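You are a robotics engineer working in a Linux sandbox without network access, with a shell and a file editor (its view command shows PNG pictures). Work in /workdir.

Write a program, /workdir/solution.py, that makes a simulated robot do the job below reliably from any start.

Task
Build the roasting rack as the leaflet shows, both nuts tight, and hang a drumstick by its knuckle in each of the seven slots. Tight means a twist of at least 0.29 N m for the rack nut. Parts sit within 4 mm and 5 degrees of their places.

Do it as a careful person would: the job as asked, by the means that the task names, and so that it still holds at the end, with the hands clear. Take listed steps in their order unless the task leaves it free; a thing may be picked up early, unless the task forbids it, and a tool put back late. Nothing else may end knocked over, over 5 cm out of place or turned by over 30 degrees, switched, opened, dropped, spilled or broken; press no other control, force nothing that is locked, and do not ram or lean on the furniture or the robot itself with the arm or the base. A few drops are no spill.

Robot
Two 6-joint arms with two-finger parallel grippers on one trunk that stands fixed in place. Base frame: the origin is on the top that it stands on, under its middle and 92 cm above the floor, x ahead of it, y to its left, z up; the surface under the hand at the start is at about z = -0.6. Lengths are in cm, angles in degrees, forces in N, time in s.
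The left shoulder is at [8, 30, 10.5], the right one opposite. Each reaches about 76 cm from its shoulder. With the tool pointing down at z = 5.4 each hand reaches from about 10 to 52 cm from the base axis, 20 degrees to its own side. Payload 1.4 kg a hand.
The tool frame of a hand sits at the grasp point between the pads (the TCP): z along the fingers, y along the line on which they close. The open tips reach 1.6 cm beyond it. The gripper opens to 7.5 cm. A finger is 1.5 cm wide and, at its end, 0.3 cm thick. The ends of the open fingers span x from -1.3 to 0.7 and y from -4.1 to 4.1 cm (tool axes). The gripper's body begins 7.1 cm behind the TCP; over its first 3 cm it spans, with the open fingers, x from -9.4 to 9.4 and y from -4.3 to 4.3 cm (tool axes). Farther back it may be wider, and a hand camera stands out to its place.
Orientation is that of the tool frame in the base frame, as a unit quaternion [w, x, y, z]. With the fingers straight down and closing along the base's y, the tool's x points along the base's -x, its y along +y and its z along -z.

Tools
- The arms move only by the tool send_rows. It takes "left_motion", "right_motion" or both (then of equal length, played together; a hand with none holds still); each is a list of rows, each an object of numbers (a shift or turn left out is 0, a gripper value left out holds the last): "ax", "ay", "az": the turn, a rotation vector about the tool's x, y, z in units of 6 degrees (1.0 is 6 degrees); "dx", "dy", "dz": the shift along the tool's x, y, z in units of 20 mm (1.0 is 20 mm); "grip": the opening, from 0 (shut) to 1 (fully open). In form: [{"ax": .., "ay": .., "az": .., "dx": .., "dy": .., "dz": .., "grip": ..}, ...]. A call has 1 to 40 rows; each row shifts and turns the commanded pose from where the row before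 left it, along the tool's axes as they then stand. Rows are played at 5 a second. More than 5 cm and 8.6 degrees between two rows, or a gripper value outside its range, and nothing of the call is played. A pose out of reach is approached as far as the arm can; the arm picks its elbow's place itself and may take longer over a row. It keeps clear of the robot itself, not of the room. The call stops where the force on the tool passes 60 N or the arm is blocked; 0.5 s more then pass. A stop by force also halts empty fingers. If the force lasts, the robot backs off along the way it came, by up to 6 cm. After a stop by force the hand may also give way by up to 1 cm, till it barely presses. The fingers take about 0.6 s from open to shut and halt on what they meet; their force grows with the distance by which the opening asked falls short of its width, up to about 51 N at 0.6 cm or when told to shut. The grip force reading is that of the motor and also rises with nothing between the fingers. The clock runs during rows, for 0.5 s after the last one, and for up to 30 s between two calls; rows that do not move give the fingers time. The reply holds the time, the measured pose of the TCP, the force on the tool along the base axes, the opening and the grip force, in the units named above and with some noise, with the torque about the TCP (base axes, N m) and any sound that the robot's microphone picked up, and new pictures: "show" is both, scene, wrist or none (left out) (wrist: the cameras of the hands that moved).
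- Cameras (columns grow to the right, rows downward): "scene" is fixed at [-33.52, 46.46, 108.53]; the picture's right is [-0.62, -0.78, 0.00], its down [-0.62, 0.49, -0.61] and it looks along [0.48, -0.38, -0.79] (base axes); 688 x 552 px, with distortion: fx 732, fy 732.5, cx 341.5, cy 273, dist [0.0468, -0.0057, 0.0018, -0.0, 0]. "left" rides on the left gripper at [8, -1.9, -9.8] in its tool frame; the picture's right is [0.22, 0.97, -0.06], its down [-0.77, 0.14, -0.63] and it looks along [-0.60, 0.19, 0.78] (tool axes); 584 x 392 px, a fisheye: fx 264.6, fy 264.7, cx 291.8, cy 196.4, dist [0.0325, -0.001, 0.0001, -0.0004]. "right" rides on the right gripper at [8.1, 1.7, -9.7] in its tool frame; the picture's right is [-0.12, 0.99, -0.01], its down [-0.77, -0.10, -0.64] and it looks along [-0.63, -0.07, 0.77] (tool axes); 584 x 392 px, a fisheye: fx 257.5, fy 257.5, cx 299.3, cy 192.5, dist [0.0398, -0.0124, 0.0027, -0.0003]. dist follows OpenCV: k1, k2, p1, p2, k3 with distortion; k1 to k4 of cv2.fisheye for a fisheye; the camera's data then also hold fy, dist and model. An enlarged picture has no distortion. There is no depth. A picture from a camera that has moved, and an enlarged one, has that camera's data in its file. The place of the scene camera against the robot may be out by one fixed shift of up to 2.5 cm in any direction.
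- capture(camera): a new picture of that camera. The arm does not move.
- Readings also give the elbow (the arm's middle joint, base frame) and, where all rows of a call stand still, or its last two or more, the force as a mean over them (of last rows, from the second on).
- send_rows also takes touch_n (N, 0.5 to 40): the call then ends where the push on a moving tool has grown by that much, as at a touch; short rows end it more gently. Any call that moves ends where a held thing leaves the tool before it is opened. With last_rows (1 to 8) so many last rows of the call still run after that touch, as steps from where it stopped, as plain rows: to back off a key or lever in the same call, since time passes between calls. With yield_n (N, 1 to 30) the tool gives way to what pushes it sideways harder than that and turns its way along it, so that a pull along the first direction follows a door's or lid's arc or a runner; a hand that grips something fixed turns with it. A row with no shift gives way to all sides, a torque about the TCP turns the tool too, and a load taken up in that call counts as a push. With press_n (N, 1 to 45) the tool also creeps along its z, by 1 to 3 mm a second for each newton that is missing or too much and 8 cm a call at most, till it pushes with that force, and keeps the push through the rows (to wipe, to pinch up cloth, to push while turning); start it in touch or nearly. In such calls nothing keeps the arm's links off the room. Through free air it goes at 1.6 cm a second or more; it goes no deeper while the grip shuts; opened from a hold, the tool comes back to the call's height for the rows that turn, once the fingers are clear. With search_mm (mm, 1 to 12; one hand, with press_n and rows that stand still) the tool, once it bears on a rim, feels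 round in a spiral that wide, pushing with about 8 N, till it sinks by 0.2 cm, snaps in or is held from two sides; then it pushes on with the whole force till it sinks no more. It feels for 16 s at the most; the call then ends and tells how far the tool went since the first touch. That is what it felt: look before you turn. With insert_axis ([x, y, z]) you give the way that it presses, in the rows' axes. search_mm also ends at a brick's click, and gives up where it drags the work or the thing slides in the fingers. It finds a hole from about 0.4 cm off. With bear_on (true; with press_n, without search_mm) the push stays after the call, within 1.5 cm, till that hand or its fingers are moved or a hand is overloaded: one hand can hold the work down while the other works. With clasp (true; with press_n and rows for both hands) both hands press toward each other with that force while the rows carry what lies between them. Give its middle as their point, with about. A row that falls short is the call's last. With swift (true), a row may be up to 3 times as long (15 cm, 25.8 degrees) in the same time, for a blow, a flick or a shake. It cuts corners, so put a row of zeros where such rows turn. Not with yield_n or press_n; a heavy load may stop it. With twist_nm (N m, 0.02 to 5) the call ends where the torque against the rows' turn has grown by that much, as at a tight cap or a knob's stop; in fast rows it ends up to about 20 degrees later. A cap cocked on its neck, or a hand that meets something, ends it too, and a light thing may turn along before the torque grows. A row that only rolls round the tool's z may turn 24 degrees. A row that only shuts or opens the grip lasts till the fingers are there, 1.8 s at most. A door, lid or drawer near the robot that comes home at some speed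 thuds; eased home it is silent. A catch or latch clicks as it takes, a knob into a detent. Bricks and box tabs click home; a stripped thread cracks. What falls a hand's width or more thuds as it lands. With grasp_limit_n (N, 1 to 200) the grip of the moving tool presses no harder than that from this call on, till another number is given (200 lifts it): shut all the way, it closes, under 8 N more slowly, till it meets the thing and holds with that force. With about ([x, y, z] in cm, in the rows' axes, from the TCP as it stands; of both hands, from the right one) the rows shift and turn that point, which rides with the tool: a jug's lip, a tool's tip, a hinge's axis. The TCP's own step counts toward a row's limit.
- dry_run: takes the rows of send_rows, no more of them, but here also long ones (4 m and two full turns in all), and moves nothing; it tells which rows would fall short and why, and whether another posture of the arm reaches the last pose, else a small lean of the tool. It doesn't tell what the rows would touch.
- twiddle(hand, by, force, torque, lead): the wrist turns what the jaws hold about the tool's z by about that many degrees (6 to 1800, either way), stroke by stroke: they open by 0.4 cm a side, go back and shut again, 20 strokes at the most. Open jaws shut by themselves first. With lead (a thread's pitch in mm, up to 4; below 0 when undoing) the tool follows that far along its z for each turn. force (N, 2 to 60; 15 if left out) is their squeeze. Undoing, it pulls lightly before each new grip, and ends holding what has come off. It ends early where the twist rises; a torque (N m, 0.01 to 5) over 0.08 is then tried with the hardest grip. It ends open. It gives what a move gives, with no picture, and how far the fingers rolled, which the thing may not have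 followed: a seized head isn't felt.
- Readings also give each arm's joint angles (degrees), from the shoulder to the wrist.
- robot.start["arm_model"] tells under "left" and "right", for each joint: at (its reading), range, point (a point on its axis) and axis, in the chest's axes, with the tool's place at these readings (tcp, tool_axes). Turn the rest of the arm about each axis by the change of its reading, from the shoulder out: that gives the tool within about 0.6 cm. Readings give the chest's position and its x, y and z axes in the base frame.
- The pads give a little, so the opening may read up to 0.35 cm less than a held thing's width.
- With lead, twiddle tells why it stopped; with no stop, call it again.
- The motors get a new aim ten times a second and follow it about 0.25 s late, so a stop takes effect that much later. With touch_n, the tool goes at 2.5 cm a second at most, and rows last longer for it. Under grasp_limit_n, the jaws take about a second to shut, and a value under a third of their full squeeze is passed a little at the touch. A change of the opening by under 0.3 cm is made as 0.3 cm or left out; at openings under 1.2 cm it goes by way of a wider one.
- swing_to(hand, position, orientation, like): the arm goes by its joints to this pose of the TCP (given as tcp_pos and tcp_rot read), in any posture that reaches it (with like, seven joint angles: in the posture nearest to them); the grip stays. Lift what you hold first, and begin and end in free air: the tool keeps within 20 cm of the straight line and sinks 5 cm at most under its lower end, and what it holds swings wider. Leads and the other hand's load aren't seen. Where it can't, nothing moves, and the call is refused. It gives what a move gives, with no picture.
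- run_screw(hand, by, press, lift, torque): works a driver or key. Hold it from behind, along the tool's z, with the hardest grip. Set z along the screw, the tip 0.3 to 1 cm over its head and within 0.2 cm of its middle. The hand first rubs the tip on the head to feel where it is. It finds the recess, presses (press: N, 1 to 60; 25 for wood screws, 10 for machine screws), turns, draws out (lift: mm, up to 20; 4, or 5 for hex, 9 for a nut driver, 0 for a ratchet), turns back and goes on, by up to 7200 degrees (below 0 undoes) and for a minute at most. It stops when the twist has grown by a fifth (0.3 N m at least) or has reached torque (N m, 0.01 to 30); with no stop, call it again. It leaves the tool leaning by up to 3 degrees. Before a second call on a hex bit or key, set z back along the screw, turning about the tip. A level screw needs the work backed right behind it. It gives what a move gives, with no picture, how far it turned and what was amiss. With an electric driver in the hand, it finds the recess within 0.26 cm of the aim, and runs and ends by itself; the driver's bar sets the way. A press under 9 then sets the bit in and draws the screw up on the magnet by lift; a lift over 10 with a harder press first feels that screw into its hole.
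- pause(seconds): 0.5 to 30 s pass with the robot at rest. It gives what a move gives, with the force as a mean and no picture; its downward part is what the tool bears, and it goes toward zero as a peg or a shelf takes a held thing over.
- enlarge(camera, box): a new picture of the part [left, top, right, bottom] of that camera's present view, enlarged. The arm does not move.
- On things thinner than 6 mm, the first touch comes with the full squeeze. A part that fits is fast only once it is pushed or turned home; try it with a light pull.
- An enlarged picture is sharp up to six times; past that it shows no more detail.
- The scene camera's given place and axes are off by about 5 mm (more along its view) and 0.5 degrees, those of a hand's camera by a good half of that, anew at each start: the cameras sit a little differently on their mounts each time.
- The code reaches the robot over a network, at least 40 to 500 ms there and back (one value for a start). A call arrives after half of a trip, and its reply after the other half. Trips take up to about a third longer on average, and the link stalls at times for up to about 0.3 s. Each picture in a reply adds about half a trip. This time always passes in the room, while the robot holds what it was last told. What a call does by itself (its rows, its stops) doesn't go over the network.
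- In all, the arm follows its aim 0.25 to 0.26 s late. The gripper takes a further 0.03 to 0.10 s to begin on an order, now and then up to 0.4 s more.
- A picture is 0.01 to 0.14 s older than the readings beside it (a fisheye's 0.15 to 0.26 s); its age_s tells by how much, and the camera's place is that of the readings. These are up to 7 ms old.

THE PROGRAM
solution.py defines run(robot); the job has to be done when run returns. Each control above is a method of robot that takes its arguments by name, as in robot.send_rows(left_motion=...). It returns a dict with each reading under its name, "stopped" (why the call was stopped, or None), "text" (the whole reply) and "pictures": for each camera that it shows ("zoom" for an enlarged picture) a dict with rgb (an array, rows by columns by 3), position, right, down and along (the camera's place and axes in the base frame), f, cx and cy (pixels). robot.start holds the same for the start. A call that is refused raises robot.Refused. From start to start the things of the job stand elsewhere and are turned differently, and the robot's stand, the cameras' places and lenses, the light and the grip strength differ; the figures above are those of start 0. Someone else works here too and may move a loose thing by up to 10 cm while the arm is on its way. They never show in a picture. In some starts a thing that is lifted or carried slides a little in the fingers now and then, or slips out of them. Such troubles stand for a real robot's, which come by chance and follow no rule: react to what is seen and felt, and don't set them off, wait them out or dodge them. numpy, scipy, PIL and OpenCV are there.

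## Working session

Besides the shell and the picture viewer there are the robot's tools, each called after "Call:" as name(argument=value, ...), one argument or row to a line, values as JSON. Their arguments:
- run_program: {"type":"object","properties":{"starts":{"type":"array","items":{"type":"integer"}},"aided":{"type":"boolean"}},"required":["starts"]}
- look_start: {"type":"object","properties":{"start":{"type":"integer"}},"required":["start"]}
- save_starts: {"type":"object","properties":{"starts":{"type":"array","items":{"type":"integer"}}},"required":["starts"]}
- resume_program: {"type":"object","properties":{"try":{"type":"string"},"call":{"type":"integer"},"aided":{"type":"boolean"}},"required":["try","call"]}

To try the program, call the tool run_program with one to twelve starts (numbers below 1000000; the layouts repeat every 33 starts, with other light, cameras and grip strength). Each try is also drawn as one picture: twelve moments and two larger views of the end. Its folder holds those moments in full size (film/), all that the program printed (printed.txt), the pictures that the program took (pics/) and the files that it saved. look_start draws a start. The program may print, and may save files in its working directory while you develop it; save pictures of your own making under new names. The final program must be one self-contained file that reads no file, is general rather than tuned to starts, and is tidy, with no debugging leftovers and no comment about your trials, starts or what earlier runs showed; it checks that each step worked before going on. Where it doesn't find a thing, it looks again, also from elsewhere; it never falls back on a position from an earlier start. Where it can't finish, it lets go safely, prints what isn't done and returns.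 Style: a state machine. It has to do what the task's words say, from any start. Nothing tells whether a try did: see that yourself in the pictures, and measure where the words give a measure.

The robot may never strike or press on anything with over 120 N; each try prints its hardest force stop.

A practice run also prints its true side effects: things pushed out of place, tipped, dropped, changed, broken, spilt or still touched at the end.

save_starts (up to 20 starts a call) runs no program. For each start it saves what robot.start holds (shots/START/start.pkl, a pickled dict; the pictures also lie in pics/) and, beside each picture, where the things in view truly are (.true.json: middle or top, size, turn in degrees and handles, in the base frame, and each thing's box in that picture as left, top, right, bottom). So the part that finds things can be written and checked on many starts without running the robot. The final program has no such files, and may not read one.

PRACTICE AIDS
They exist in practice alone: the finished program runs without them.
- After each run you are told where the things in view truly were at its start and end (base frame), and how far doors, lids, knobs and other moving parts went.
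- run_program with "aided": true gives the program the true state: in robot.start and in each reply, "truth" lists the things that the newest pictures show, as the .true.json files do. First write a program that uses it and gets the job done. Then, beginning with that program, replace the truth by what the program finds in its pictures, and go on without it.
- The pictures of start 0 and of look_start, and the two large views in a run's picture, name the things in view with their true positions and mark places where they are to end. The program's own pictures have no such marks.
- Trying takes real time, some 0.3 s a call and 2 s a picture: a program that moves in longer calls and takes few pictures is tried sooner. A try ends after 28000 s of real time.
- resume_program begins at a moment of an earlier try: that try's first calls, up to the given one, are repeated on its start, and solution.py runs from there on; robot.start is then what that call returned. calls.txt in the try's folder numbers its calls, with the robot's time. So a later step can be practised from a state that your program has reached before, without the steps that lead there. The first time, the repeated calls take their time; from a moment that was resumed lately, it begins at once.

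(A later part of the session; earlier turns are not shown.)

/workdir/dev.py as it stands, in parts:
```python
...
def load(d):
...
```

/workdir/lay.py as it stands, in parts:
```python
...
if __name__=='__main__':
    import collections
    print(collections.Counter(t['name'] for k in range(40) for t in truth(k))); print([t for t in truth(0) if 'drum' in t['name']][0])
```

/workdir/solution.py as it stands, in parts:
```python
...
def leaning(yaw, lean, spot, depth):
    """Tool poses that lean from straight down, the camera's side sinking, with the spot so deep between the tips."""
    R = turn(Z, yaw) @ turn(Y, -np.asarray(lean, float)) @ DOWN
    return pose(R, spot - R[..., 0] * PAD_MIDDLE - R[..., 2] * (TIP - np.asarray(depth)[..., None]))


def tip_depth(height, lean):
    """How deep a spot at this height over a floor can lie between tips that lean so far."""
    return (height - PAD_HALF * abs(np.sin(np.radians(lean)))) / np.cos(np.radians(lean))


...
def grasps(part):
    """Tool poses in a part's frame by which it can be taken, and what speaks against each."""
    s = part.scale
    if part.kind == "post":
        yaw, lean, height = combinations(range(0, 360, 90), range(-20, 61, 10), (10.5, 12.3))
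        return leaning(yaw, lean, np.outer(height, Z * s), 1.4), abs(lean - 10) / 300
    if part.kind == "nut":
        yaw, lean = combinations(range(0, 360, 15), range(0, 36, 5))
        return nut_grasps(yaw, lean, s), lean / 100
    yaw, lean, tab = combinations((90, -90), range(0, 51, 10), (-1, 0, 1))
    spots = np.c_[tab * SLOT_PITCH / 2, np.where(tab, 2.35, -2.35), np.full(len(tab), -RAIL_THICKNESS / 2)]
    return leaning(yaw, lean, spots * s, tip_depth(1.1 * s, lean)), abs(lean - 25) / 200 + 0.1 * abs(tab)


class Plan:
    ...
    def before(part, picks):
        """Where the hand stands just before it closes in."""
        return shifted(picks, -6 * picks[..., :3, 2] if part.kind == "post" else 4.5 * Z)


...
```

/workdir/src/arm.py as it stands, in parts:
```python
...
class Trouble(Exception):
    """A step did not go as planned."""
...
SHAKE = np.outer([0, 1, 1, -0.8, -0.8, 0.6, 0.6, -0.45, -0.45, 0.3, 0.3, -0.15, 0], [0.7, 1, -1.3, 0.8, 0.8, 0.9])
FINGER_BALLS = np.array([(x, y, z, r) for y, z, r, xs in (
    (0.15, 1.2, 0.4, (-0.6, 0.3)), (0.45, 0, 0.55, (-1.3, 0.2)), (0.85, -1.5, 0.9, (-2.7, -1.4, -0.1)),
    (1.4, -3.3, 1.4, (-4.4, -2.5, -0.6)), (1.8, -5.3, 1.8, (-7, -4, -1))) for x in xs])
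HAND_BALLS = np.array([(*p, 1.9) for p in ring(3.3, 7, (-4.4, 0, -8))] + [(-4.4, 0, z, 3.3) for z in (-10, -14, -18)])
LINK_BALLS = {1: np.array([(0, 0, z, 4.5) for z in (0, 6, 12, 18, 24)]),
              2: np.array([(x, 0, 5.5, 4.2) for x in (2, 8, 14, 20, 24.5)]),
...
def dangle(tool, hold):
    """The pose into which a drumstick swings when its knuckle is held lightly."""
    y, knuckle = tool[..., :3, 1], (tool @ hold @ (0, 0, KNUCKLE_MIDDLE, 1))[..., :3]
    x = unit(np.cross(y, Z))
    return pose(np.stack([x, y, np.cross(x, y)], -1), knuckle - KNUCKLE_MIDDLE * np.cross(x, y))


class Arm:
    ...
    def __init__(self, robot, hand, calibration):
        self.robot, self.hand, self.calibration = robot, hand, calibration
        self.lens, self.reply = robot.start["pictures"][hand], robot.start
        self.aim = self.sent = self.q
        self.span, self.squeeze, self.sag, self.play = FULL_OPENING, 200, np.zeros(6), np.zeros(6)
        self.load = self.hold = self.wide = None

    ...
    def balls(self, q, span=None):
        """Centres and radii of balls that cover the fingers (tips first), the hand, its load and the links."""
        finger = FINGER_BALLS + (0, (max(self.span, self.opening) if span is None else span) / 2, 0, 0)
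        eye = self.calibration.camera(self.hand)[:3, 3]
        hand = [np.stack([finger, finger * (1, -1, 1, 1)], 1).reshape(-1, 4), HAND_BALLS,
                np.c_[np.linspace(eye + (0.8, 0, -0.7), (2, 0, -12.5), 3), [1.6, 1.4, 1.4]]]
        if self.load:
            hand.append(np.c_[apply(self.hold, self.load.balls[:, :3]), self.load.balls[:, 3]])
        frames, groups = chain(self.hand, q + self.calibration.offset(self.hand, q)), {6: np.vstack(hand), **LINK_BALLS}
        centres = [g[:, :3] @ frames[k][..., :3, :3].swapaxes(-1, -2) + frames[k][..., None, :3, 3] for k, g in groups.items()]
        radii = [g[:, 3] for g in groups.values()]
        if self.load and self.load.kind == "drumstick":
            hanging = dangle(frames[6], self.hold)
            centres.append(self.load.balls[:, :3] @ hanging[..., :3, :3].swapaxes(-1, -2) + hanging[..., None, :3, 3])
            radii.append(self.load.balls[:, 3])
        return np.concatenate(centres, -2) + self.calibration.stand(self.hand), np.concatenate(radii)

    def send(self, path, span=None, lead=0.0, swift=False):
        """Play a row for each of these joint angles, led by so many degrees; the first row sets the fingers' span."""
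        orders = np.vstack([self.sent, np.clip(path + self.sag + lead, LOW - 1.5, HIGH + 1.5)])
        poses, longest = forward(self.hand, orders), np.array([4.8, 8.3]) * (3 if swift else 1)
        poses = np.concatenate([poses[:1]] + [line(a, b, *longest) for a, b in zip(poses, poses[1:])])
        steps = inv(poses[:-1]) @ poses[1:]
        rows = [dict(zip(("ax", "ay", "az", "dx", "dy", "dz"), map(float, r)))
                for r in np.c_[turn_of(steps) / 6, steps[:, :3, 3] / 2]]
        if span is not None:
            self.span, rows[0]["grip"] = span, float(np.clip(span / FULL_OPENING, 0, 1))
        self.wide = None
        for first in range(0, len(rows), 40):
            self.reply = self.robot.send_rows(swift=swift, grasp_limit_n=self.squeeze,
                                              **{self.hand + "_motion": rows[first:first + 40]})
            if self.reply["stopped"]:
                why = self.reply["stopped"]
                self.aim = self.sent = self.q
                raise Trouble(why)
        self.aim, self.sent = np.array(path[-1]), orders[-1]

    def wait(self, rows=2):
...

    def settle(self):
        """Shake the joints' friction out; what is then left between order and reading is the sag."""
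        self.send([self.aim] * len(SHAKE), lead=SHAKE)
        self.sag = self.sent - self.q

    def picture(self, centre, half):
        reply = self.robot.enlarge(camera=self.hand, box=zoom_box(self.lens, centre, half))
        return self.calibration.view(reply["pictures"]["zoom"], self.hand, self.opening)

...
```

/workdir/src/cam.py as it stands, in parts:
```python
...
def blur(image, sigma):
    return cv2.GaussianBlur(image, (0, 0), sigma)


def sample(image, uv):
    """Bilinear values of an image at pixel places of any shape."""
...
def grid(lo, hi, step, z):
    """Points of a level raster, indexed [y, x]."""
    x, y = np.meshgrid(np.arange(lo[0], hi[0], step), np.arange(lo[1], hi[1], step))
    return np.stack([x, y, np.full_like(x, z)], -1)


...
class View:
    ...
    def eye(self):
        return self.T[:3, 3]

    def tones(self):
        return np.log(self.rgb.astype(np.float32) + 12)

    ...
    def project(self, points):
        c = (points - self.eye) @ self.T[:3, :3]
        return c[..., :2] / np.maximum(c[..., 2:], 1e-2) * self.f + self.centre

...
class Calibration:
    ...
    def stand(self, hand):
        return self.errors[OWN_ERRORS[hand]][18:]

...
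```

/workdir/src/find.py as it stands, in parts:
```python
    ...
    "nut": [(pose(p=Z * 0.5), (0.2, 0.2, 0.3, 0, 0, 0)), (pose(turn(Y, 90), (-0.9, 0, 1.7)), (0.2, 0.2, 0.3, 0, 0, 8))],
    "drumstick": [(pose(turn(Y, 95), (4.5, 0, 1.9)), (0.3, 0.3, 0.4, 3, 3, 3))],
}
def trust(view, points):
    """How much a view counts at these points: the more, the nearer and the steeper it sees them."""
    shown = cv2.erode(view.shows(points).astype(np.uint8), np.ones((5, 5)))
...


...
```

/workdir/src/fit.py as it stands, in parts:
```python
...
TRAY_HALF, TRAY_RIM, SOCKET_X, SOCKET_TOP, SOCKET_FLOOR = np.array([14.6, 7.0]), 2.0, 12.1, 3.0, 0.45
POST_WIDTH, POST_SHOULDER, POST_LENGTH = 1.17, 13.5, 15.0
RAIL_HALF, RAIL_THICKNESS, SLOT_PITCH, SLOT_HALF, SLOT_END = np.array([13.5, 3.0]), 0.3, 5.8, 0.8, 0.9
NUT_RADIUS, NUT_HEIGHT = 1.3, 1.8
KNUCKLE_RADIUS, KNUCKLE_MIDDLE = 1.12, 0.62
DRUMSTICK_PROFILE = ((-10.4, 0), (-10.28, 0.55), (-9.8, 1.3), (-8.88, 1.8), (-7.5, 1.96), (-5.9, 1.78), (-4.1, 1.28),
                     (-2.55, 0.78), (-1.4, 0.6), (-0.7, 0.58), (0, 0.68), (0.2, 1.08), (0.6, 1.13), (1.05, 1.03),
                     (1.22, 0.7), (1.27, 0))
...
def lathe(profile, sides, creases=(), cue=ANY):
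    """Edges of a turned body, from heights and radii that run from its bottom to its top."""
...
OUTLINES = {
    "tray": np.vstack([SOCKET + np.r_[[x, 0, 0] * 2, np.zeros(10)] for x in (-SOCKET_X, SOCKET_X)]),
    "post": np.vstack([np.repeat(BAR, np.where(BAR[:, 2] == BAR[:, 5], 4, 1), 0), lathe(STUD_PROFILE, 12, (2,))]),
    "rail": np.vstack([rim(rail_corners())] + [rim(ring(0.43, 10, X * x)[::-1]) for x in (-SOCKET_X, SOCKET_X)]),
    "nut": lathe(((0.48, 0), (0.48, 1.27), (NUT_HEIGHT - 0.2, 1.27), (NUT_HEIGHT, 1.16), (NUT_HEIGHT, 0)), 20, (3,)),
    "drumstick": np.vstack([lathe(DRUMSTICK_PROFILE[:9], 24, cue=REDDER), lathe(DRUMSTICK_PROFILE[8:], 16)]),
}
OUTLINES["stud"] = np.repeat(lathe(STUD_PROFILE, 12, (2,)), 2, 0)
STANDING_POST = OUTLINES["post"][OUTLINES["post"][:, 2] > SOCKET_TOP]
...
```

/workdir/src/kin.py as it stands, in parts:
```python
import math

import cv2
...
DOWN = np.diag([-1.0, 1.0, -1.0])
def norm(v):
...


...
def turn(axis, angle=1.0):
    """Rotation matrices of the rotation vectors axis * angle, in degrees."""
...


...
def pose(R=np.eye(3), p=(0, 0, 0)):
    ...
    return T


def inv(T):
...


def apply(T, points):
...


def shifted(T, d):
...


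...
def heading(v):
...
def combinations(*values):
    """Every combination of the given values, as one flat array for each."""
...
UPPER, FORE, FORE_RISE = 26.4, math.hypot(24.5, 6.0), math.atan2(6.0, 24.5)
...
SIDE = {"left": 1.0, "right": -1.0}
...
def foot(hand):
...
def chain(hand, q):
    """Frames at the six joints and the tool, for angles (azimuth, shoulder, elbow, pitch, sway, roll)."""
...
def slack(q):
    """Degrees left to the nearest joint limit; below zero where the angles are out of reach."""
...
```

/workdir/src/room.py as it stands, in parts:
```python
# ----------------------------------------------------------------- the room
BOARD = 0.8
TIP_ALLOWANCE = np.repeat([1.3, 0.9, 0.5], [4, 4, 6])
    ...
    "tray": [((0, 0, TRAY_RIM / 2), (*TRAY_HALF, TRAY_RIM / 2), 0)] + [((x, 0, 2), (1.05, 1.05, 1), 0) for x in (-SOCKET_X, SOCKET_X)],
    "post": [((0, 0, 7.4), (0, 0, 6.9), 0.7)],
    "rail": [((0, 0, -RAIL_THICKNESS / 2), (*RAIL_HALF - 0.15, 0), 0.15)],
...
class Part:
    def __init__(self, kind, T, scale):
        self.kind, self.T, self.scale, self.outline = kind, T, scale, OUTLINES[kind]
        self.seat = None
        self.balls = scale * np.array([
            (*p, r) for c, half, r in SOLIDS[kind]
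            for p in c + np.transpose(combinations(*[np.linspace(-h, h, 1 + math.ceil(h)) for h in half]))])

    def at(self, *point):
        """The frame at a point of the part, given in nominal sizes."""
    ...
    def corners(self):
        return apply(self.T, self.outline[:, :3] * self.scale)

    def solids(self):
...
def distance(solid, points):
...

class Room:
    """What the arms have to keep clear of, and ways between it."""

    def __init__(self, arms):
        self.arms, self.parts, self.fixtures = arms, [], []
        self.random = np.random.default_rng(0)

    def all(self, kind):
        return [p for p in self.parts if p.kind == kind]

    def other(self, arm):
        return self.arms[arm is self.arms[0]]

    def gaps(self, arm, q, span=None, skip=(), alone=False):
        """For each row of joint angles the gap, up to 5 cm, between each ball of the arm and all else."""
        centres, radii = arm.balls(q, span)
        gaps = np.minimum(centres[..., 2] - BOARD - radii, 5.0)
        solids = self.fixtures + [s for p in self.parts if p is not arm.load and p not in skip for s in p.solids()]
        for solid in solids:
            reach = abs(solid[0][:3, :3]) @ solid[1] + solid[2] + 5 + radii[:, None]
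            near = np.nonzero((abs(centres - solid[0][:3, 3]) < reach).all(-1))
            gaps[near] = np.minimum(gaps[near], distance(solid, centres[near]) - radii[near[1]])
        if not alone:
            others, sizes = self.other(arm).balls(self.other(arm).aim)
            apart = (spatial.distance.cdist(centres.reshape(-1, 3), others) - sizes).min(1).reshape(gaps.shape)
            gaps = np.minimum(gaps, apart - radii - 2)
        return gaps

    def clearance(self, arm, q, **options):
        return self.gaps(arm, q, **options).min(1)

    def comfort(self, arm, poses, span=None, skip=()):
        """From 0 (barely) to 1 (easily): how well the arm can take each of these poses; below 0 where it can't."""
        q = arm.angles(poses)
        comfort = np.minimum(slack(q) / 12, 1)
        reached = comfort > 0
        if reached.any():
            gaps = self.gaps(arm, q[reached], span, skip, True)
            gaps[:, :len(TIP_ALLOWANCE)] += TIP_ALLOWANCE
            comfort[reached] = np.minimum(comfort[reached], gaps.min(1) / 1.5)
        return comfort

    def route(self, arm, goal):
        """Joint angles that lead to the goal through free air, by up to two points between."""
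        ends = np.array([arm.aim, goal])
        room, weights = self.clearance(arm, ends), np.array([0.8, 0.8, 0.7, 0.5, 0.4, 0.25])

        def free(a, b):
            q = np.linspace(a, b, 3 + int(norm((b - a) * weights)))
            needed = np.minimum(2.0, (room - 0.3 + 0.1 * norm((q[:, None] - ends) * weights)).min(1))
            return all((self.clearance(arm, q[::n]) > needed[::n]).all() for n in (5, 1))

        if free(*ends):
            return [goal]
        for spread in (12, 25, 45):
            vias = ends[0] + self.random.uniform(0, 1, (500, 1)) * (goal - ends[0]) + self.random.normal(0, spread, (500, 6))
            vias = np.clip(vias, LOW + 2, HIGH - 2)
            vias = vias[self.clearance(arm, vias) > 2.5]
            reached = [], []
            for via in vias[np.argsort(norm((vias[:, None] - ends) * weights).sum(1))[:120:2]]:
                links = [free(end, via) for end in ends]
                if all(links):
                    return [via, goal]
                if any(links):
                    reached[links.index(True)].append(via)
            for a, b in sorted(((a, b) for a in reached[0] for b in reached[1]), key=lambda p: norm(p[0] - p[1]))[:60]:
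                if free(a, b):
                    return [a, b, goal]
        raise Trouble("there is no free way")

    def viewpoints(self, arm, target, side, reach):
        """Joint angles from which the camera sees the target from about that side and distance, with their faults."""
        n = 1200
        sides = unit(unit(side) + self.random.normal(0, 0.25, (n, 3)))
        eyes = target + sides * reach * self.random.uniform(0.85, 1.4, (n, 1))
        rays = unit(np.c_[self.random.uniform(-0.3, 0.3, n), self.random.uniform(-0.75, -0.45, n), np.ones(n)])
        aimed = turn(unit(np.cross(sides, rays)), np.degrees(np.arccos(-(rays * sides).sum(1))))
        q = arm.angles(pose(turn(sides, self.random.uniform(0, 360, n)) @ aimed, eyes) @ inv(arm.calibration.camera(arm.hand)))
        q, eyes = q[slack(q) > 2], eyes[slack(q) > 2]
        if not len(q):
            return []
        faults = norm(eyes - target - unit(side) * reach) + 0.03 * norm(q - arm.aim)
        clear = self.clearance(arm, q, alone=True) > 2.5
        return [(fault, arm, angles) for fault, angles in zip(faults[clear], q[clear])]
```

View /tmp/m.png

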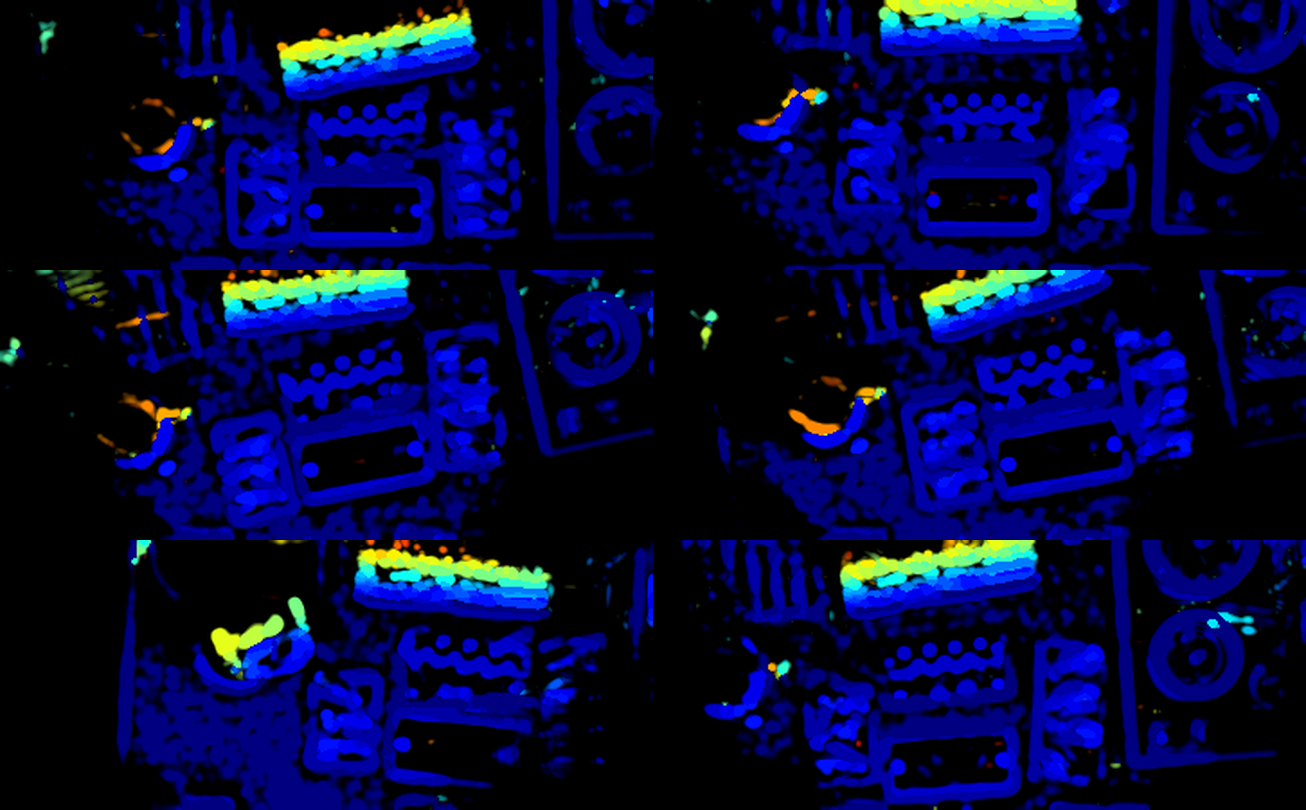

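```bash
cd /workdir && sed -n 1,31p src/e7.py | cut -c1-220; sed -n 6,50p src/e11.py | cut -c1-240; sed -n 6,16p src/e12.py | cut -c1-240
```

```text
def run(robot):
    global _rob
    _rob=robot=Rec(robot)
    try:
        room,V=restore('/workdir/runs/009_start0/ck_survey_49.pkl'); J=Job(room); s=J.scale; tray=J.tray
        for p in room.parts:
            p.outline=OUTLINES[p.kind]; c=p.points().mean(0)
            vs=sorted([v for v in V if v.shows(p.points()).mean()>.6],key=lambda v:-v.magnification(c))[:6]
            J.track(p,vs,(.3,.3,.1,.1,.1,0 if p.kind=='nut' else 2))
        checkpoint('fit',J)
        for post,x in zip(sorted(room.all('post'),key=lambda p:p.T[1,3]),(SOCKET_X,-SOCKET_X)):
            plan=Plan(room,post,tray.at(x,0,SOCKET_FLOOR)@pose(turn(Z,np.arange(4)*90)),[0*Z,4*Z]); a=plan.arm; rel=inv(tray.T)@plan.goal; D=(SOCKET_TOP-SOCKET_FLOOR)*s
            J.pick(plan,post); a.slide(shifted(a.tool(),4*Z)); hold=a.hold
            def tgt(gap,off=0): return shifted(tray.T@rel,Z*(D+gap)+off)@inv(hold)
            def see():
                nonlocal hold
                c=tray.at(x,0,SOCKET_TOP)[:3,3]; vs=[a.glance(),a.look([c,(a.tool()@hold)[:3,3]],2.5)]
                J.track(tray,vs,(.2,.2,.01,0,0,.7),c); T=J.held(a,vs); hold=inv(a.tool())@T; m=T[:3,3]-tray.at(x,0,SOCKET_TOP)[:3,3]; P('foot',m,turn_of(T@inv(tray.T@rel)),'play',a.play); return m
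            J.travel(a,a.angles(tgt(2))); a.settle(); P('sag',a.sag); see()
            for off in (.2*X,.2*Y,-.12*X,-.12*Y,0*X,0*X):
                a.slide(tgt(.3,off),.4)
                for k in range(3):
                    a.creep(tgt(.3,off),hold[:3,3],.05)
                    if norm((see()-off)[:2])<.06: break
                a.slide(tgt(-1,off),.2); P('off',off,'down',(a.tool()@hold)[:3,3]-tray.at(x,0,SOCKET_TOP)[:3,3],a.force)
            a.slide(tgt(-D-1),.4); P('home',(a.tool()@hold)[:3,3]-tray.at(x,0,SOCKET_TOP)[:3,3],a.force)
            a.aim=a.q; a.send([a.aim]); J.let_go(a); post.T=tray.T@rel; a.slide(Plan.before(post,a.tool())); J.track(post,[a.look(post.points())],(.05,.05,.2,.5,.5,2),post.T[:3,3])
        checkpoint('posts',J)
    except Exception: P(_tb.format_exc())
    finally: robot.save()
        J=restore('/workdir/runs/013_start0/ck_rail_40.pkl'); room=J.room; s=J.scale
        for p in room.parts: p.outline=OUTLINES[p.kind]
        rail=J.rail; x=SOCKET_X; nut=min(room.all('nut'),key=lambda p:p.T[1,3]); post=min(room.all('post'),key=lambda p:p.T[1,3])
        post.T=rail.at(x,0,SOCKET_FLOOR-RAIL_TOP); post.outline=OUTLINES['stud']
        for a in room.arms: P(a.hand,[stroke(room,a,nut,rail.at(x,0,0),l) for l in range(0,36,5)])
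        a=[a for a in room.arms if a.hand=='right'][0]; lean=15; hi,lo=stroke(room,a,nut,rail.at(x,0,0),lean)
        ys=np.arange(0,360,15); c=room.comfort(a,nut.T@nut_grasps(ys,np.full(24,lean),s),4.6,[nut]); P(c); nut.T=nut.T@pose(turn(Z,ys[c.argmax()]))
        pl=Plan.__new__(Plan); pl.arm=a; pl.grasp=nut_grasps(0,lean,s)
        for k in range(4):
            try: J.pick(pl,nut); a.slide(shifted(a.tool(),4*Z),.5); break
            except Trouble as t: P(t); a.load=None; a.slide(Plan.before(nut,nut.T@pl.grasp))
        def top(yaw,up=0): return pose(turn(Z,heading(rail.T[:3,0])+yaw),post.at(0,0,POST_LENGTH)[:3,3]+Z*up)
        vs=[]
        for yaw in (hi-90,hi):
            J.travel(a,a.nearest(top(yaw,1.8)@inv(a.hold)))
            v=[a.glance(),a.look([top(0)[:3,3],top(0,2.5)[:3,3]],2.5)]; J.check_hold(a,v); vs+=v
        J.track(rail,vs,BUILT['rail']); J.track(post,vs[1::2],(.12,.12,.05,0,0,0))
        checkpoint('nut',(J,hi,lo))
        def sight():
            v=[a.glance(),a.look(top(0)[:3,3],3)]; J.check_hold(a,v); return top(hi)
        for off in (0*X,):
            a.slide(shifted(top(hi,.35),off)@inv(a.hold),.4)
            for k in range(2):
                a.creep(shifted(top(hi,.2),off)@inv(a.hold),a.hold[:3,3],.05); sight(); P('above',nut.T[:3,3]-top(0)[:3,3],nut.T[:3,2])
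            a.slide(shifted(top(hi,-.8),off)@inv(a.hold),.2); P('below',(a.tool()@a.hold)[:3,3]-top(0)[:3,3],a.force,a.torque)
        for y in range(hi,lo,-30):
            a.follow([top(y-k,-.8)@inv(a.hold) for k in (7.5,15,22.5,30) if y-k>=lo]); N=a.tool()@a.hold
            P('turn',y-30,N[:3,3]-top(0)[:3,3],turn_of(a.tool(a.aim)@inv(a.tool())),a.force,a.torque)
        sight()
        c=post.at(0,0,POST_LENGTH)[:3,3]; G=nut_grasps(0,15,s); h0=heading(rail.T[:3,0]); z=-.75
        def at(yaw,up=0): return pose(turn(Z,h0+np.asarray(yaw,float)),c+Z*(z+up))@G
        done=False
        for n in range(16):
            a.grip(3.7); a.follow(at(np.linspace(lo,hi,11)[1:]),True); a.creep(at(hi),within=.1)
            v=[a.glance(),a.look(nut.points(),3)]; J.track(nut,v,(.15,.15,.06,0,0,0))
            for w in v: w.hide(nut.corners())
            J.track(rail,v,BUILT['rail']); P('stroke',n,'nut',(inv(rail.T)@nut.T)[:3,3],nut.T[:3,3]-c)
            checkpoint('s%d'%n,(J,hi,lo,z))
            a.grip(0,12)
            for y in range(hi,lo,-40):
                a.follow(at(y-np.array([13.3,26.7,40]),-.6),True)
                P('   turn',y-40,a.opening,(a.tool()@inv(G))[:3,3]-c,turn_of(a.tool(a.aim)@inv(a.tool())),a.force,a.torque)
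                if a.torque[2]>.2: done=True; break
            z-=.045
            if done: break
        J,hi,lo,z=restore('/workdir/runs/016_start0/ck_s15_191.pkl'); room=J.room; s=J.scale
        rail=J.rail; tray=J.tray; a=[a for a in room.arms if a.hand=='right'][0]; nut=a.load; post=min(room.all('post'),key=lambda p:p.T[1,3])
        c=post.at(0,0,POST_LENGTH)[:3,3]+(.05,0,0); G=nut_grasps(0,15,s); h0=heading(rail.T[:3,0]); z=-1.1
        def at(yaw,up=0): return pose(turn(Z,h0+np.asarray(yaw,float)),c+Z*(z+up))@G
        def rep(y): N=a.tool()@inv(G); P('   turn',y,'yaw %.1f'%wrap(heading(N[:3,0])-h0-hi),a.opening,N[:3,3]-c,turn_of(a.tool(a.aim)@inv(a.tool())),a.force,a.torque,[l for l in a.reply['text'].split('\n') if not l.startswith(('left','righ
        a.creep(at(hi)); a.grip(0,12); a.follow(at(np.linspace(hi,lo,9)[1:],-.5),True); rep(lo)
        a.grip(3.7); a.follow(at(np.linspace(lo,hi,8)[1:]),True); a.creep(at(hi),within=.1)
        a.grip(0,200); a.slide(at(hi,-2.2),.5); rep(0)
        for y in range(3,100,3):
            a.follow([at(hi-y,-2.2)]*2); rep(y)
            if y%15==0: v=[a.picture(*WIDE)]; Fit(tray.outline,v,tray.T,s,tray.T,(.5,.5,.01,0,0,3))
```

```bash
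cd /workdir && cut -c1-150 runs/017_start0/out.txt | sed -n 1,26p; python -c "
import pickle
s=pickle.load(open('shots/3/start.pkl','rb')); print([k for k in s]); print(s['text'][-700:])"
```

```text
[4]    turn -300 yaw -158.9 2.45 [-0.23  0.01 -1.2 ] [-0.38 -0.52 -1.1 ] [-0.6 -0.8  0.5] [-0.09  0.03  0.16] []
[11]    turn 0 yaw -0.4 2.41 [-0.18 -0.27 -1.17] [-2.1   1.34  0.38] [ 0.1  0.4 15.7] [-0.38  0.23  0.1 ] []
[12]    turn 3 yaw -2.9 2.41 [-0.14 -0.11 -1.23] [-2.24  1.23 -0.05] [ 0.3  0.  17.7] [-0.39  0.22  0.15] []
[13]    turn 6 yaw -5.9 2.39 [-0.13 -0.07 -1.27] [-2.11  1.09 -0.11] [ 0.2 -1.7 16. ] [-0.35  0.25  0.14] []
[14]    turn 9 yaw -8.2 2.39 [-0.1  -0.04 -1.27] [-2.23  1.1  -0.74] [-0.2 -1.3 16.2] [-0.18  0.27  0.22] []
[15]    turn 12 yaw -10.9 2.39 [-0.11 -0.03 -1.28] [-2.39  1.25 -1.1 ] [ 1.1 -0.6 17.7] [-0.19  0.24  0.26] []
[16]    turn 15 yaw -13.8 2.39 [-0.1  -0.03 -1.29] [-2.15  1.14 -1.22] [-0.1 -2.8 15.4] [-0.13  0.24  0.36] []
[17]   fit1 [] [19.89  3.79  0.03] d [ 0.03 -0.12  0.  ] [ 0.   -0.   -0.32] sup 0.74 0.50 23 -
[18]    turn 18 yaw -16.6 2.39 [-0.08 -0.06 -1.29] [-2.13  1.13 -1.34] [ 0.1 -2.9 16.4] [-0.17  0.22  0.34] []
[19]    turn 21 yaw -19.3 2.39 [-0.11 -0.04 -1.28] [-2.26  1.37 -1.68] [ 0.4 -1.8 16.9] [-0.18  0.22  0.39] []
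[20]    turn 24 yaw -22.0 2.39 [-0.1  -0.05 -1.3 ] [-2.24  1.39 -1.97] [ 1.7 -1.6 17.2] [-0.15  0.22  0.42] []
[21]    turn 27 yaw -24.7 2.38 [-0.11 -0.05 -1.3 ] [-2.    1.36 -2.31] [ 0.  -2.5 15.5] [-0.13  0.16  0.46] []
[22]    turn 30 yaw -27.7 2.39 [-0.12 -0.06 -1.32] [-2.18  1.46 -2.29] [ 0.1 -3.5 16.5] [-0.13  0.16  0.55] []
[23]   fit2 [] [19.97  3.77  0.03] d [ 0.05 -0.04  0.  ] [-0.    0.   -0.43] sup 0.46 0.34 37 -
[24]    turn 33 yaw -30.4 2.39 [-0.09 -0.06 -1.31] [-2.04  1.47 -2.55] [-0.1 -2.8 13.8] [-0.13  0.16  0.54] []
[25]    turn 36 yaw -32.6 2.39 [-0.03 -0.07 -1.32] [-1.99  1.44 -3.33] [ 0.1 -2.3 14.2] [-0.11  0.1   0.59] []
[26]    turn 39 yaw -35.5 2.39 [-0.02 -0.03 -1.32] [-2.05  1.57 -3.42] [ 0.4 -2.5 16. ] [-0.13  0.16  0.59] []
[27]    turn 42 yaw -38.7 2.39 [-0.02  0.14 -1.32] [-2.27  1.52 -3.3 ] [-0.2 -3.  15.6] [-0.13  0.12  0.62] []
[28]    turn 45 yaw -42.7 2.39 [ 0.12  0.58 -1.31] [-3.34  1.85 -2.2 ] [ 0.3 -1.6 15.5] [-0.13  0.12  0.36] []
[29]   fit3 [] [20.24  4.32  0.03] d [-0.47  0.27  0.  ] [-0.   -0.   -0.76] sup 0.52 0.29 31 -
[30]    turn 48 yaw -44.8 2.39 [ 0.15  0.56 -1.32] [-3.23  1.78 -3.17] [-0.1 -2.1 13.9] [-0.08  0.12  0.59] []
[31]    turn 51 yaw -47.7 2.41 [ 0.14  0.6  -1.34] [-3.39  1.87 -3.21] [ 0.  -1.2 14. ] [-0.11  0.1   0.52] []
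[32]    turn 54 yaw -51.0 2.41 [ 0.18  0.62 -1.36] [-3.28  1.74 -2.95] [-0.5 -2.5 13.8] [-0.07  0.12  0.46] []
[33]    turn 57 yaw -54.5 2.43 [ 0.16  0.59 -1.43] [-3.31  1.77 -2.51] [ 0.2 -1.3 14.2] [-0.06  0.14  0.41] []
[34]    turn 60 yaw -57.7 2.41 [ 0.17  0.66 -1.41] [-3.22  1.8  -2.22] [ 0.9 -1.6 11.5] [-0.08  0.07  0.34] []
[35]   fit4 [] [20.61  4.38  0.03] d [-0.51  0.64  0.  ] [-0.   -0.   -2.66] sup 0.60 0.36 30 -
['stopped', 'text', 'clock', 'left_tcp_pos', 'left_tcp_rot', 'left_wrist_force', 'left_ft_torque', 'left_opening', 'left_finger_force', 'left_joint angles', 'left_elbow', 'right_tcp_pos', 'right_tcp_rot', 'right_wrist_force', 'right_ft_torque', 'right_opening', 'right_finger_force', 'right_joint angles', 'right_elbow', 'chest position', 'chest axes', 'pictures', 'arm_model']
clock: 0.0
left_tcp_pos: [38.7, 22.13, 12.25]
left_tcp_rot: [-0.003, 0.0, 1.0, -0.002]
left_wrist_force: [-0.6, -0.7, 0.6]
left_ft_torque: [-0.02, -0.02, 0.0]
left_opening: 7.5
left_finger_force: 0.1
left_joint angles: [11.8, 24.4, 0.0, 75.5, 80.4, 89.7, 11.8]
left_elbow: [18.62, 27.3, 34.51]
right_tcp_pos: [39.86, -29.52, 12.41]
right_tcp_rot: [-0.005, 0.0, 1.0, 0.004]
right_wrist_force: [0.1, -0.1, 0.3]
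right_ft_torque: [0.0, 0.01, -0.05]
right_opening: 7.5
right_finger_force: 0.2
right_joint angles: [0.5, 25.6, 0.0, 73.5, 81.5, 89.6, 0.6]
right_elbow: [19.4, -29.89, 34.29]
chest position: [-0.0, -0.0, 10.49]
chest axes: [[1.0, 0.0, 0.0], [0.0, 1.0, 0.0], [0.0, 0.0, 1.0]]
```

```bash
cd /workdir && cat >> src/find.py <<'E'


def relief(views, floor):
    """Heights of the tall things on a raster: at each cell the level at which the views' patterns agree best."""
    levels, greys, scores = np.arange(29.0), [blur(v.tones().mean(-1), 1.2) for v in views], []
    for z in levels:
        points, total, squares, count = floor + Z * z, 0, 0, 0
        for view, grey in zip(views, greys):
            seen = np.float32((trust(view, points) > 0) & (norm(points - view.eye) < 3.2 * (view.eye[2] - z)))
            image = sample(grey, view.project(points))
            detail = image - blur(image, 2)
            detail *= seen / np.sqrt(blur(detail ** 2, 2.5) + 0.02 ** 2)
            total, squares, count = total + detail, squares + detail ** 2, count + seen
        scores.append(blur((total ** 2 - squares) / (count * (count - 1) + 4), 2))
    heights = levels[np.argmax(scores, 0)] * (np.max(scores, 0) > 0.35)
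    patches = ndimage.label(heights > 6)[0]
    return heights * (patches > 0) * (np.bincount(patches.ravel())[patches] > 25)
E
python - <<'E'
s=open('/workdir/src/room.py').read()
a=s.index('BOARD = 0.8'); b=s.index('    "post": [((0, 0, 7.4)')
s=s[:a]+'''BOARD, UNKNOWN_HEIGHT, ELBOW_ROOM, CUPBOARD_FRONT, CUPBOARD_HEIGHT = 0.8, 23, 13, 34, 49
SPACE = np.array([(-30, -95, 0), (80, 75, 60)])
TIP_ALLOWANCE = np.repeat([1.3, 0.9, 0.5], [4, 4, 6])
# Rounded boxes that cover each part: centre, half sizes, rounding.
SOLIDS = {
    "tray": [solid for side in (-1, 1) for solid in (
        ((0, side * (TRAY_HALF[1] - 0.3), TRAY_RIM / 2), (TRAY_HALF[0] - 0.3, 0, TRAY_RIM / 2 - 0.3), 0.3),
        ((side * (TRAY_HALF[0] - 0.3), 0, TRAY_RIM / 2), (0, TRAY_HALF[1] - 0.3, TRAY_RIM / 2 - 0.3), 0.3),
        ((side * SOCKET_X, 0, SOCKET_TOP / 2), (0.75, 0.75, SOCKET_TOP / 2 - 0.3), 0.3))],
'''+s[b:]
s=s.replace('''        self.kind, self.T, self.scale, self.outline = kind, T, scale, OUTLINES[kind]
        self.seat = None
''','''        self.kind, self.T, self.scale = kind, T, scale
        self.seat, self.failures = None, 0
''').replace("apply(self.T, self.outline[:, :3] * self.scale)","apply(self.T, OUTLINES[self.kind][:, :3] * self.scale)")
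a=s.index('class Room:'); b=s.index('    def clearance(')
s=s[:a]+'''class Room:
    """What the arms have to keep clear of, and ways between it."""

    def __init__(self, arms):
        self.arms, self.parts, self.random = arms, [], np.random.default_rng(0)
        self.tall, self.worked, self.field = 0, np.array([foot(hand) - X * x for hand in SIDE for x in (0, 30)]), None

    def all(self, kind):
        return [p for p in self.parts if p.kind == kind]

    def other(self, arm):
        return self.arms[arm is self.arms[0]]

    def chart(self, views):
        heights = ndimage.maximum_filter(relief(views, grid(*SPACE, 0.4, 0)), 9)
        self.tall = sample(np.float32(heights + 2 * (heights > 0)), (grid(*SPACE, 1.0, 0) - SPACE[0])[..., :2] / 0.4)

    def fence(self):
        """Map the distance to tall things, to the robot's mast and feet, and to the unknown beyond the parts' area."""
        self.worked = np.vstack([self.worked] + [p.points() for p in self.parts])
        floor, sides = grid(*SPACE, 1.0, 0), spatial.ConvexHull(self.worked[:, :2]).equations
        beyond, x, y = (floor[..., :2] @ sides[:, :2].T + sides[:, 2]).max(-1), floor[..., 0], floor[..., 1]
        mast, feet = np.hypot(x + 3, y), np.hypot(x - foot("left")[0], abs(y) - foot("left")[1])
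        heights = np.max([self.tall * (beyond > 1), UNKNOWN_HEIGHT * (beyond > ELBOW_ROOM), 99 * (mast < 5), 8 * (mast < 8),
                          15 * (feet < 6), 99 * (y > self.worked[:, 1].max() + ELBOW_ROOM - 2)], 0)
        z = np.arange(SPACE[1, 2])
        free = (z >= heights[..., None]) & ((z < CUPBOARD_HEIGHT) | (x < CUPBOARD_FRONT)[..., None])
        self.field = np.float32(ndimage.distance_transform_edt(free).swapaxes(0, 1))

    def room_around(self, centres, radii, skip):
        """The gap, up to 5 cm, between each of these balls and the surroundings or the parts."""
        cells = np.moveaxis(centres - SPACE[0], -1, 0)
        gaps = np.minimum(ndimage.map_coordinates(self.field, cells, order=1, mode="nearest") - radii, 5.0)
        for solid in [s for p in self.parts if p not in skip for s in p.solids()]:
            reach = abs(solid[0][:3, :3]) @ solid[1] + solid[2] + 5 + radii[:, None]
            near = np.nonzero((abs(centres - solid[0][:3, 3]) < reach).all(-1))
            gaps[near] = np.minimum(gaps[near], distance(solid, centres[near]) - radii[near[-1]])
        return gaps

    def room_for(self, part, T):
        return self.room_around(apply(T, part.balls[:, :3]), part.balls[:, 3], [part]).min()

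    def gaps(self, arm, q, span=None, skip=(), alone=False):
        """For each row of joint angles the gap between each ball of the arm and all else, its own upper arm included."""
        centres, radii = arm.balls(q, span)
        gaps = np.minimum(self.room_around(centres, radii, [arm.load, *skip]), centres[..., 2] - BOARD - radii)
        upper = chain(arm.hand, q)[1]
        beside = (centres[:, :N_HAND_BALLS] - upper[:, None, :3, 3]) @ upper[:, :3, :3]
        beside[..., 2] -= np.clip(beside[..., 2], 0, UPPER)
        gaps[:, :N_HAND_BALLS] = np.minimum(gaps[:, :N_HAND_BALLS], norm(beside) - radii[:N_HAND_BALLS] - 6)
        if not alone:
            others, sizes = self.other(arm).balls(self.other(arm).aim)
            apart = (spatial.distance.cdist(centres.reshape(-1, 3), others) - sizes).min(1).reshape(gaps.shape)
            gaps = np.minimum(gaps, apart - radii - 2)
        return gaps

'''+s[b:]
s=s.replace('''+ 0.03 * norm(q - arm.aim)
''','''+ 0.03 * norm(q - arm.aim) + 10 * bool(arm.load)
''')
open('/workdir/src/room.py','w').write(s)

s=open('/workdir/src/arm.py').read()
s=s.replace('''LINK_BALLS = {1: np.array([(0, 0, z, 4.5) for z in (0, 6, 12, 18, 24)]),''','''N_HAND_BALLS = 2 * len(FINGER_BALLS) + len(HAND_BALLS) + 3
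LINK_BALLS = {1: np.array([(0, 0, z, 4.5) for z in (17, 24)]),''')
s=s.replace('''        radii = [g[:, 3] for g in groups.values()]
        if self.load and self.load.kind == "drumstick":
            hanging = dangle(frames[6], self.hold)
            centres.append(self.load.balls[:, :3] @ hanging[..., :3, :3].swapaxes(-1, -2) + hanging[..., None, :3, 3])
            radii.append(self.load.balls[:, 3])
        return np.concatenate(centres, -2) + self.calibration.stand(self.hand), np.concatenate(radii)
''','''        radii = [g[:, 3] for g in groups.values()]
        if self.load and self.load.kind == "drumstick":
            hanging = dangle(frames[6], self.hold)
            centres.append(self.load.balls[:, :3] @ hanging[..., :3, :3].swapaxes(-1, -2) + hanging[..., None, :3, 3])
            radii.append(self.load.balls[:, 3])
        return np.concatenate(centres, -2) + self.calibration.stand(self.hand), np.concatenate(radii)
''')
s=s.replace('''        """Centres and radii of balls that cover the fingers (tips first), the hand, its load and the links."""
''','''        """Centres and radii of balls over the fingers (tips first), hand and links; with no span given also over the load."""
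        load = self.load if span is None else None
''').replace('''        if self.load:
            hand.append(np.c_[apply(self.hold, self.load.balls[:, :3]), self.load.balls[:, 3]])''','''        if load:
            hand.append(np.c_[apply(self.hold, load.balls[:, :3]), load.balls[:, 3]])''').replace('''        if self.load and self.load.kind == "drumstick":''','''        if load and load.kind == "drumstick":''').replace("centres.append(self.load.balls","centres.append(load.balls").replace("radii.append(self.load.balls","radii.append(load.balls")
s=s.replace('''            if self.reply["stopped"]:
                why = self.reply["stopped"]
                self.aim = self.sent = self.q
                raise Trouble(why)
        self.aim, self.sent = np.array(path[-1]), orders[-1]
''','''            why = self.reply["stopped"] or "out of reach" in self.reply["text"] and "the arm fell short"
            if why:
                self.start_afresh()
                raise Trouble(why)
        self.aim, self.sent = np.array(path[-1]), orders[-1]

    def start_afresh(self):
        """After a call that ended early, make the pose that is read the one from which the next rows start."""
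        self.aim = self.sent = self.q
        with contextlib.suppress(self.robot.Refused):
            self.reply = self.robot.swing_to(hand=self.hand, position=self.reply[self.hand + "_tcp_pos"],
                                             orientation=self.reply[self.hand + "_tcp_rot"])
''')
a=s.index('    def settle('); b=s.index('    def picture(')
s=s[:a]+s[b:]
a=s.index('SHAKE ='); b=s.index('FINGER_BALLS =')
s=s[:a]+s[b:]
s=s.replace("self.load = self.hold = self.wide = None","self.load = self.hold = self.lift = self.wide = None")
open('/workdir/src/arm.py','w').write(s)
s=open('/workdir/src/kin.py').read()
s=s.replace("import math\n","import contextlib\nimport math\n",1)
open('/workdir/src/kin.py','w').write(s)
s=open('/workdir/src/fit.py').read()
s=s.replace('''OUTLINES["stud"] =''','''OUTLINES["knuckle"] = np.repeat(lathe(DRUMSTICK_PROFILE[10:], 16), 2, 0)
OUTLINES["stud"] =''')
open('/workdir/src/fit.py','w').write(s)
E
cat > src/plan.py <<'E'


# ------------------------------------------------------------------- grasps
TIP, PAD_MIDDLE, PAD_HALF = 1.6, -0.15, 0.85
WIDTHS = {"post": POST_WIDTH, "rail": SLOT_PITCH - 2 * SLOT_HALF, "nut": 2 * NUT_RADIUS, "drumstick": 2 * KNUCKLE_RADIUS}
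SPANS = {"post": 4.0, "rail": 5.25, "nut": 4.6, "drumstick": 4.2}
HANGING_Y, HANGING_WAY, HANGING_LAG = 1.65, ((5.5, 1.3), (2.3, 1.2), (0, 0.5), (0, 4)), 16

Plan = collections.namedtuple("Plan", "merit arm part grasp goal")


def leaning(yaw, lean, spot, depth):
    """Tool poses that lean from straight down, the camera's side sinking, with the spot so deep between the tips."""
    R = turn(Z, yaw) @ turn(Y, -np.asarray(lean, float)) @ DOWN
    return pose(R, spot - R[..., 0] * PAD_MIDDLE - R[..., 2] * (TIP - np.asarray(depth)[..., None]))


def tip_depth(height, lean):
    """How deep a spot at this height over a floor can lie between tips that lean so far."""
    return (height - PAD_HALF * abs(np.sin(np.radians(lean)))) / np.cos(np.radians(lean))


def nut_grasps(yaw, lean, scale):
    return leaning(yaw, lean, Z * 1.15 * scale, tip_depth(1.15 * scale - 0.2, lean))


def grasps(part):
    """Tool poses in a part's frame by which it can be taken, and what speaks against each."""
    s = part.scale
    if part.kind == "post":
        yaw, lean, height = combinations(range(0, 360, 90), range(-20, 61, 10), (10.5, 12.3))
        return leaning(yaw, lean, np.outer(height, Z * s), 1.4), abs(lean - 10) / 300
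    yaw, lean, tab = combinations((90, -90), range(0, 51, 10), (-1, 0, 1))
    spots = np.c_[tab * SLOT_PITCH / 2, np.where(tab, 2.35, -2.35), np.full(len(tab), -RAIL_THICKNESS / 2)]
    return leaning(yaw, lean, spots * s, tip_depth(1.1 * s, lean)), abs(lean - 25) / 200 + 0.1 * abs(tab)


def before(part, picks):
    """Where the hand stands just before it closes in."""
    return shifted(picks, -6 * picks[..., :3, 2] if part.kind == "post" else 4.5 * Z)


def merit_of(comfort):
    """A grasp with little room counts as much worse, and one with none as hopeless."""
    return comfort - 3 * np.maximum(0.25 - comfort, 0) - 9 * (comfort <= 0)


def best_plan(plans):
    plan = max(plans, key=lambda p: p.merit)
    if plan.merit < -5:
        raise Trouble(f"no hand can move the {plan.part.kind}")
    return plan


def pick_comfort(room, arm, part, picks):
    return room.comfort(arm, [picks, before(part, picks)], SPANS[part.kind] * part.scale, [part])


def plan_carry(room, arm, part, goals, rise, start=None):
    """The grasp and the index of the goal that suit best for setting a post or the rail down from so far above."""
    if arm.load:
        holds, against, comfort = inv(arm.hold)[None], np.zeros(1), np.ones(1)
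    else:
        holds, against = grasps(part)
        comfort = pick_comfort(room, arm, part, (part.T if start is None else start) @ holds)
    ends, comfort = (goals @ holds[:, None]).reshape(-1, 4, 4), np.repeat(comfort, len(goals))
    live = comfort > 0
    there = room.comfort(arm, [ends[live], shifted(ends[live], rise * Z)], WIDTHS[part.kind] + 1, [part])
    comfort[live] = np.minimum(comfort[live], there)
    merit = merit_of(comfort.reshape(-1, len(goals))) - against[:, None]
    k, goal = np.unravel_index(merit.argmax(), merit.shape)
    return Plan(merit.max(), arm, part, holds[k], goal)


def stroke(room, arm, nut, seat, grasp):
    """The widest range of turns about a nut's axis, highest first, that the arm can make with this grasp."""
    yaws, run, best = np.arange(0, -720, -10), [], []
    poses = seat @ pose(turn(Z, yaws[:36])) @ grasp
    comfort = room.comfort(arm, [shifted(poses, Z * rise) for rise in (0.4, 2.4)], SPANS["nut"], [nut])
    for yaw, free in zip(yaws, np.tile(comfort > 0.15, 2)):
        run = run + [yaw] if free else []
        best = max(best, run, key=len)
    return (best[0], best[-1]) if best else (0, 0)


def plan_nut(room, arm, nut, seat, lean):
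    """How an arm would take a nut with this lean; the goal is the stroke with which it would turn it."""
    grasp, turns = nut_grasps(0, lean, nut.scale), pose(turn(Z, np.arange(0, 360, 15)))
    comfort, (high, low) = pick_comfort(room, arm, nut, nut.T @ turns @ grasp), stroke(room, arm, nut, seat, grasp)
    comfort += 0.1 * np.maximum(np.minimum(np.roll(comfort, 2), np.roll(comfort, -2)), 0)
    merit = merit_of(min(comfort.max(), 0.6, (high - low - 40) / 100)) + min(high - low, 170) / 170 - abs(lean - 15) / 100
    return Plan(merit, arm, nut, turns[comfort.argmax()] @ grasp, (high, low))


def knuckle_spot(rail, slot, out, up):
    """Where a knuckle's middle is, so far out of its slot and above the rail."""
    return rail.at(slot[0], slot[1] * (HANGING_Y + out), KNUCKLE_MIDDLE + up)[:3, 3]


def hanging_ways(room, arm, part, rail, slot):
    """Yaws and leans with which the hand can bring a knuckle into a slot, and the merit of each."""
    yaw, lean = combinations(np.arange(0, 360, 15), range(-20, 46, 5))
    poses = [leaning(yaw + heading(rail.T[:3, 1]), lean, knuckle_spot(rail, slot, *step), 0.8) for step in HANGING_WAY]
    merit = merit_of(np.minimum(room.comfort(arm, poses, 3.4, [part]), 0.6)) - 0.2 * abs(np.sin(np.radians(yaw)))
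    return yaw + heading(rail.T[:3, 1]), lean, merit - abs(lean - 12) / 200


def plan_drumstick(room, arm, part, rail, slot):
    """How an arm would take a drumstick by its knuckle, so that, having swung down, it hangs straight at the slot."""
    side, lean, roll = combinations((1, -1), range(-30, 41, 10), (0, -15, 15))
    knuckle, axis = part.at(0, 0, KNUCKLE_MIDDLE)[:3, 3], part.T[:3, 2]
    picks = pose(turn(axis, roll), knuckle) @ leaning(
        heading(np.outer(side, axis)), lean, np.zeros(3), tip_depth(1.05 * part.scale - abs(roll) / 50, lean))
    merit = merit_of(np.minimum(pick_comfort(room, arm, part, picks), 0.6)) - abs(lean) / 200 - abs(roll) / 50
    _, leans, there = hanging_ways(room, arm, part, rail, slot)
    merit += (there - abs((lean + side * HANGING_LAG)[:, None] - leans) / 80).max(1)
    return Plan(merit.max(), arm, part, inv(part.T) @ picks[merit.argmax()], slot)
E
python - <<'E'
s=open('/workdir/src/room.py').read()
a=s.index('    def comfort('); b=s.index('    def route(')
s=s[:a]+'''    def comfort(self, arm, stages, span, skip):
        """From 0 (barely) to 1 (easily), or below 0: how well the arm can take each choice of pose in all its stages."""
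        angles = [arm.angles(poses) for poses in stages]
        comfort = np.minimum(np.min([slack(q) for q in angles], 0) / 12, 1)
        for q in angles:
            live = comfort > 0
            if live.any():
                gaps = self.gaps(arm, q[live], span, skip, True)
                gaps[:, :len(TIP_ALLOWANCE)] += TIP_ALLOWANCE
                comfort[live] = np.minimum(comfort[live], gaps.min(1) / 1.5)
        return comfort

'''+s[b:]
open('/workdir/src/room.py','w').write(s)
s=open('/workdir/src/kin.py').read()
s=s.replace("import contextlib\n","import collections\nimport contextlib\n",1)
open('/workdir/src/kin.py','w').write(s)
E
grep -h "sup" runs/010_start0/out.txt runs/013_start0/out.txt runs/016_start0/out.txt | python -c "
import sys,re,collections,numpy as np
D=collections.defaultdict(list)
for l in sys.stdin:
    m=re.search(r'fit\d+ (\S+) .*sup ([\d.]+)',l)
    if m: D[m[1]].append(float(m[2]))
for k,v in D.items(): print(k,len(v),np.percentile(v,[0,10,50,90]))"
```

```text
['tray'] 31 [0.63 0.7  0.8  0.83]
['post'] 38 [0.62  0.818 0.93  0.96 ]
['rail'] 27 [0.68  0.786 0.86  0.96 ]
['drumstick'] 7 [0.82  0.838 0.87  0.898]
['nut'] 37 [0.77 0.82 0.87 0.93]
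['frame'] 3 [0.72  0.722 0.73  0.746]
['stud'] 2 [0.86  0.865 0.885 0.905]
```

```bash
cd /workdir && grep stroke runs/016_start0/out.txt | cut -c1-90; grep "turn -300" runs/016_start0/out.txt | sed 's/.*\[\([^]]*\)\]$/\1/' | awk '{printf "%s ",$3}'
```

```text
[46] stroke 0 nut [11.75 -0.05  0.56] [ 0.05  0.05 -0.63]
[55] stroke 1 nut [11.78 -0.11  0.51] [ 0.   -0.02 -0.64]
[64] stroke 2 nut [11.79 -0.1   0.56] [ 0.02 -0.09 -0.68]
[75] stroke 3 nut [11.74 -0.07  0.43] [ 0.03 -0.03 -0.69]
[85] stroke 4 nut [11.73 -0.07  0.37] [ 0.04 -0.03 -0.72]
[94] stroke 5 nut [11.71 -0.07  0.32] [ 0.02 -0.1  -0.76]
[103] stroke 6 nut [11.74 -0.04  0.32] [ 0.14 -0.07 -0.8 ]
[113] stroke 7 nut [11.77 -0.05  0.24] [ 0.06 -0.06 -0.81]
[122] stroke 8 nut [11.77 -0.07  0.24] [ 0.08 -0.11 -0.87]
[132] stroke 9 nut [11.71 -0.07  0.13] [ 0.08 -0.07 -0.9 ]
[142] stroke 10 nut [11.69 -0.05  0.08] [ 0.05 -0.06 -0.95]
[151] stroke 11 nut [11.75 -0.06  0.14] [ 0.02 -0.12 -1.03]
[161] stroke 12 nut [11.58 -0.05  0.08] [ 0.05 -0.04 -1.06]
[171] stroke 13 nut [11.72 -0.05  0.  ] [ 0.05 -0.02 -1.1 ]
[180] stroke 14 nut [11.74  0.06 -0.01] [ 0.1  -0.01 -1.15]
[191] stroke 15 nut [11.79  0.05 -0.1 ] [ 0.08 -0.   -1.19]
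0.08 0.06 0.07 0.09 0.08 0.06 0.07 0.05 0.04 0.06 0.04 0.03 0.06 0.09 0.1 0.23 
```

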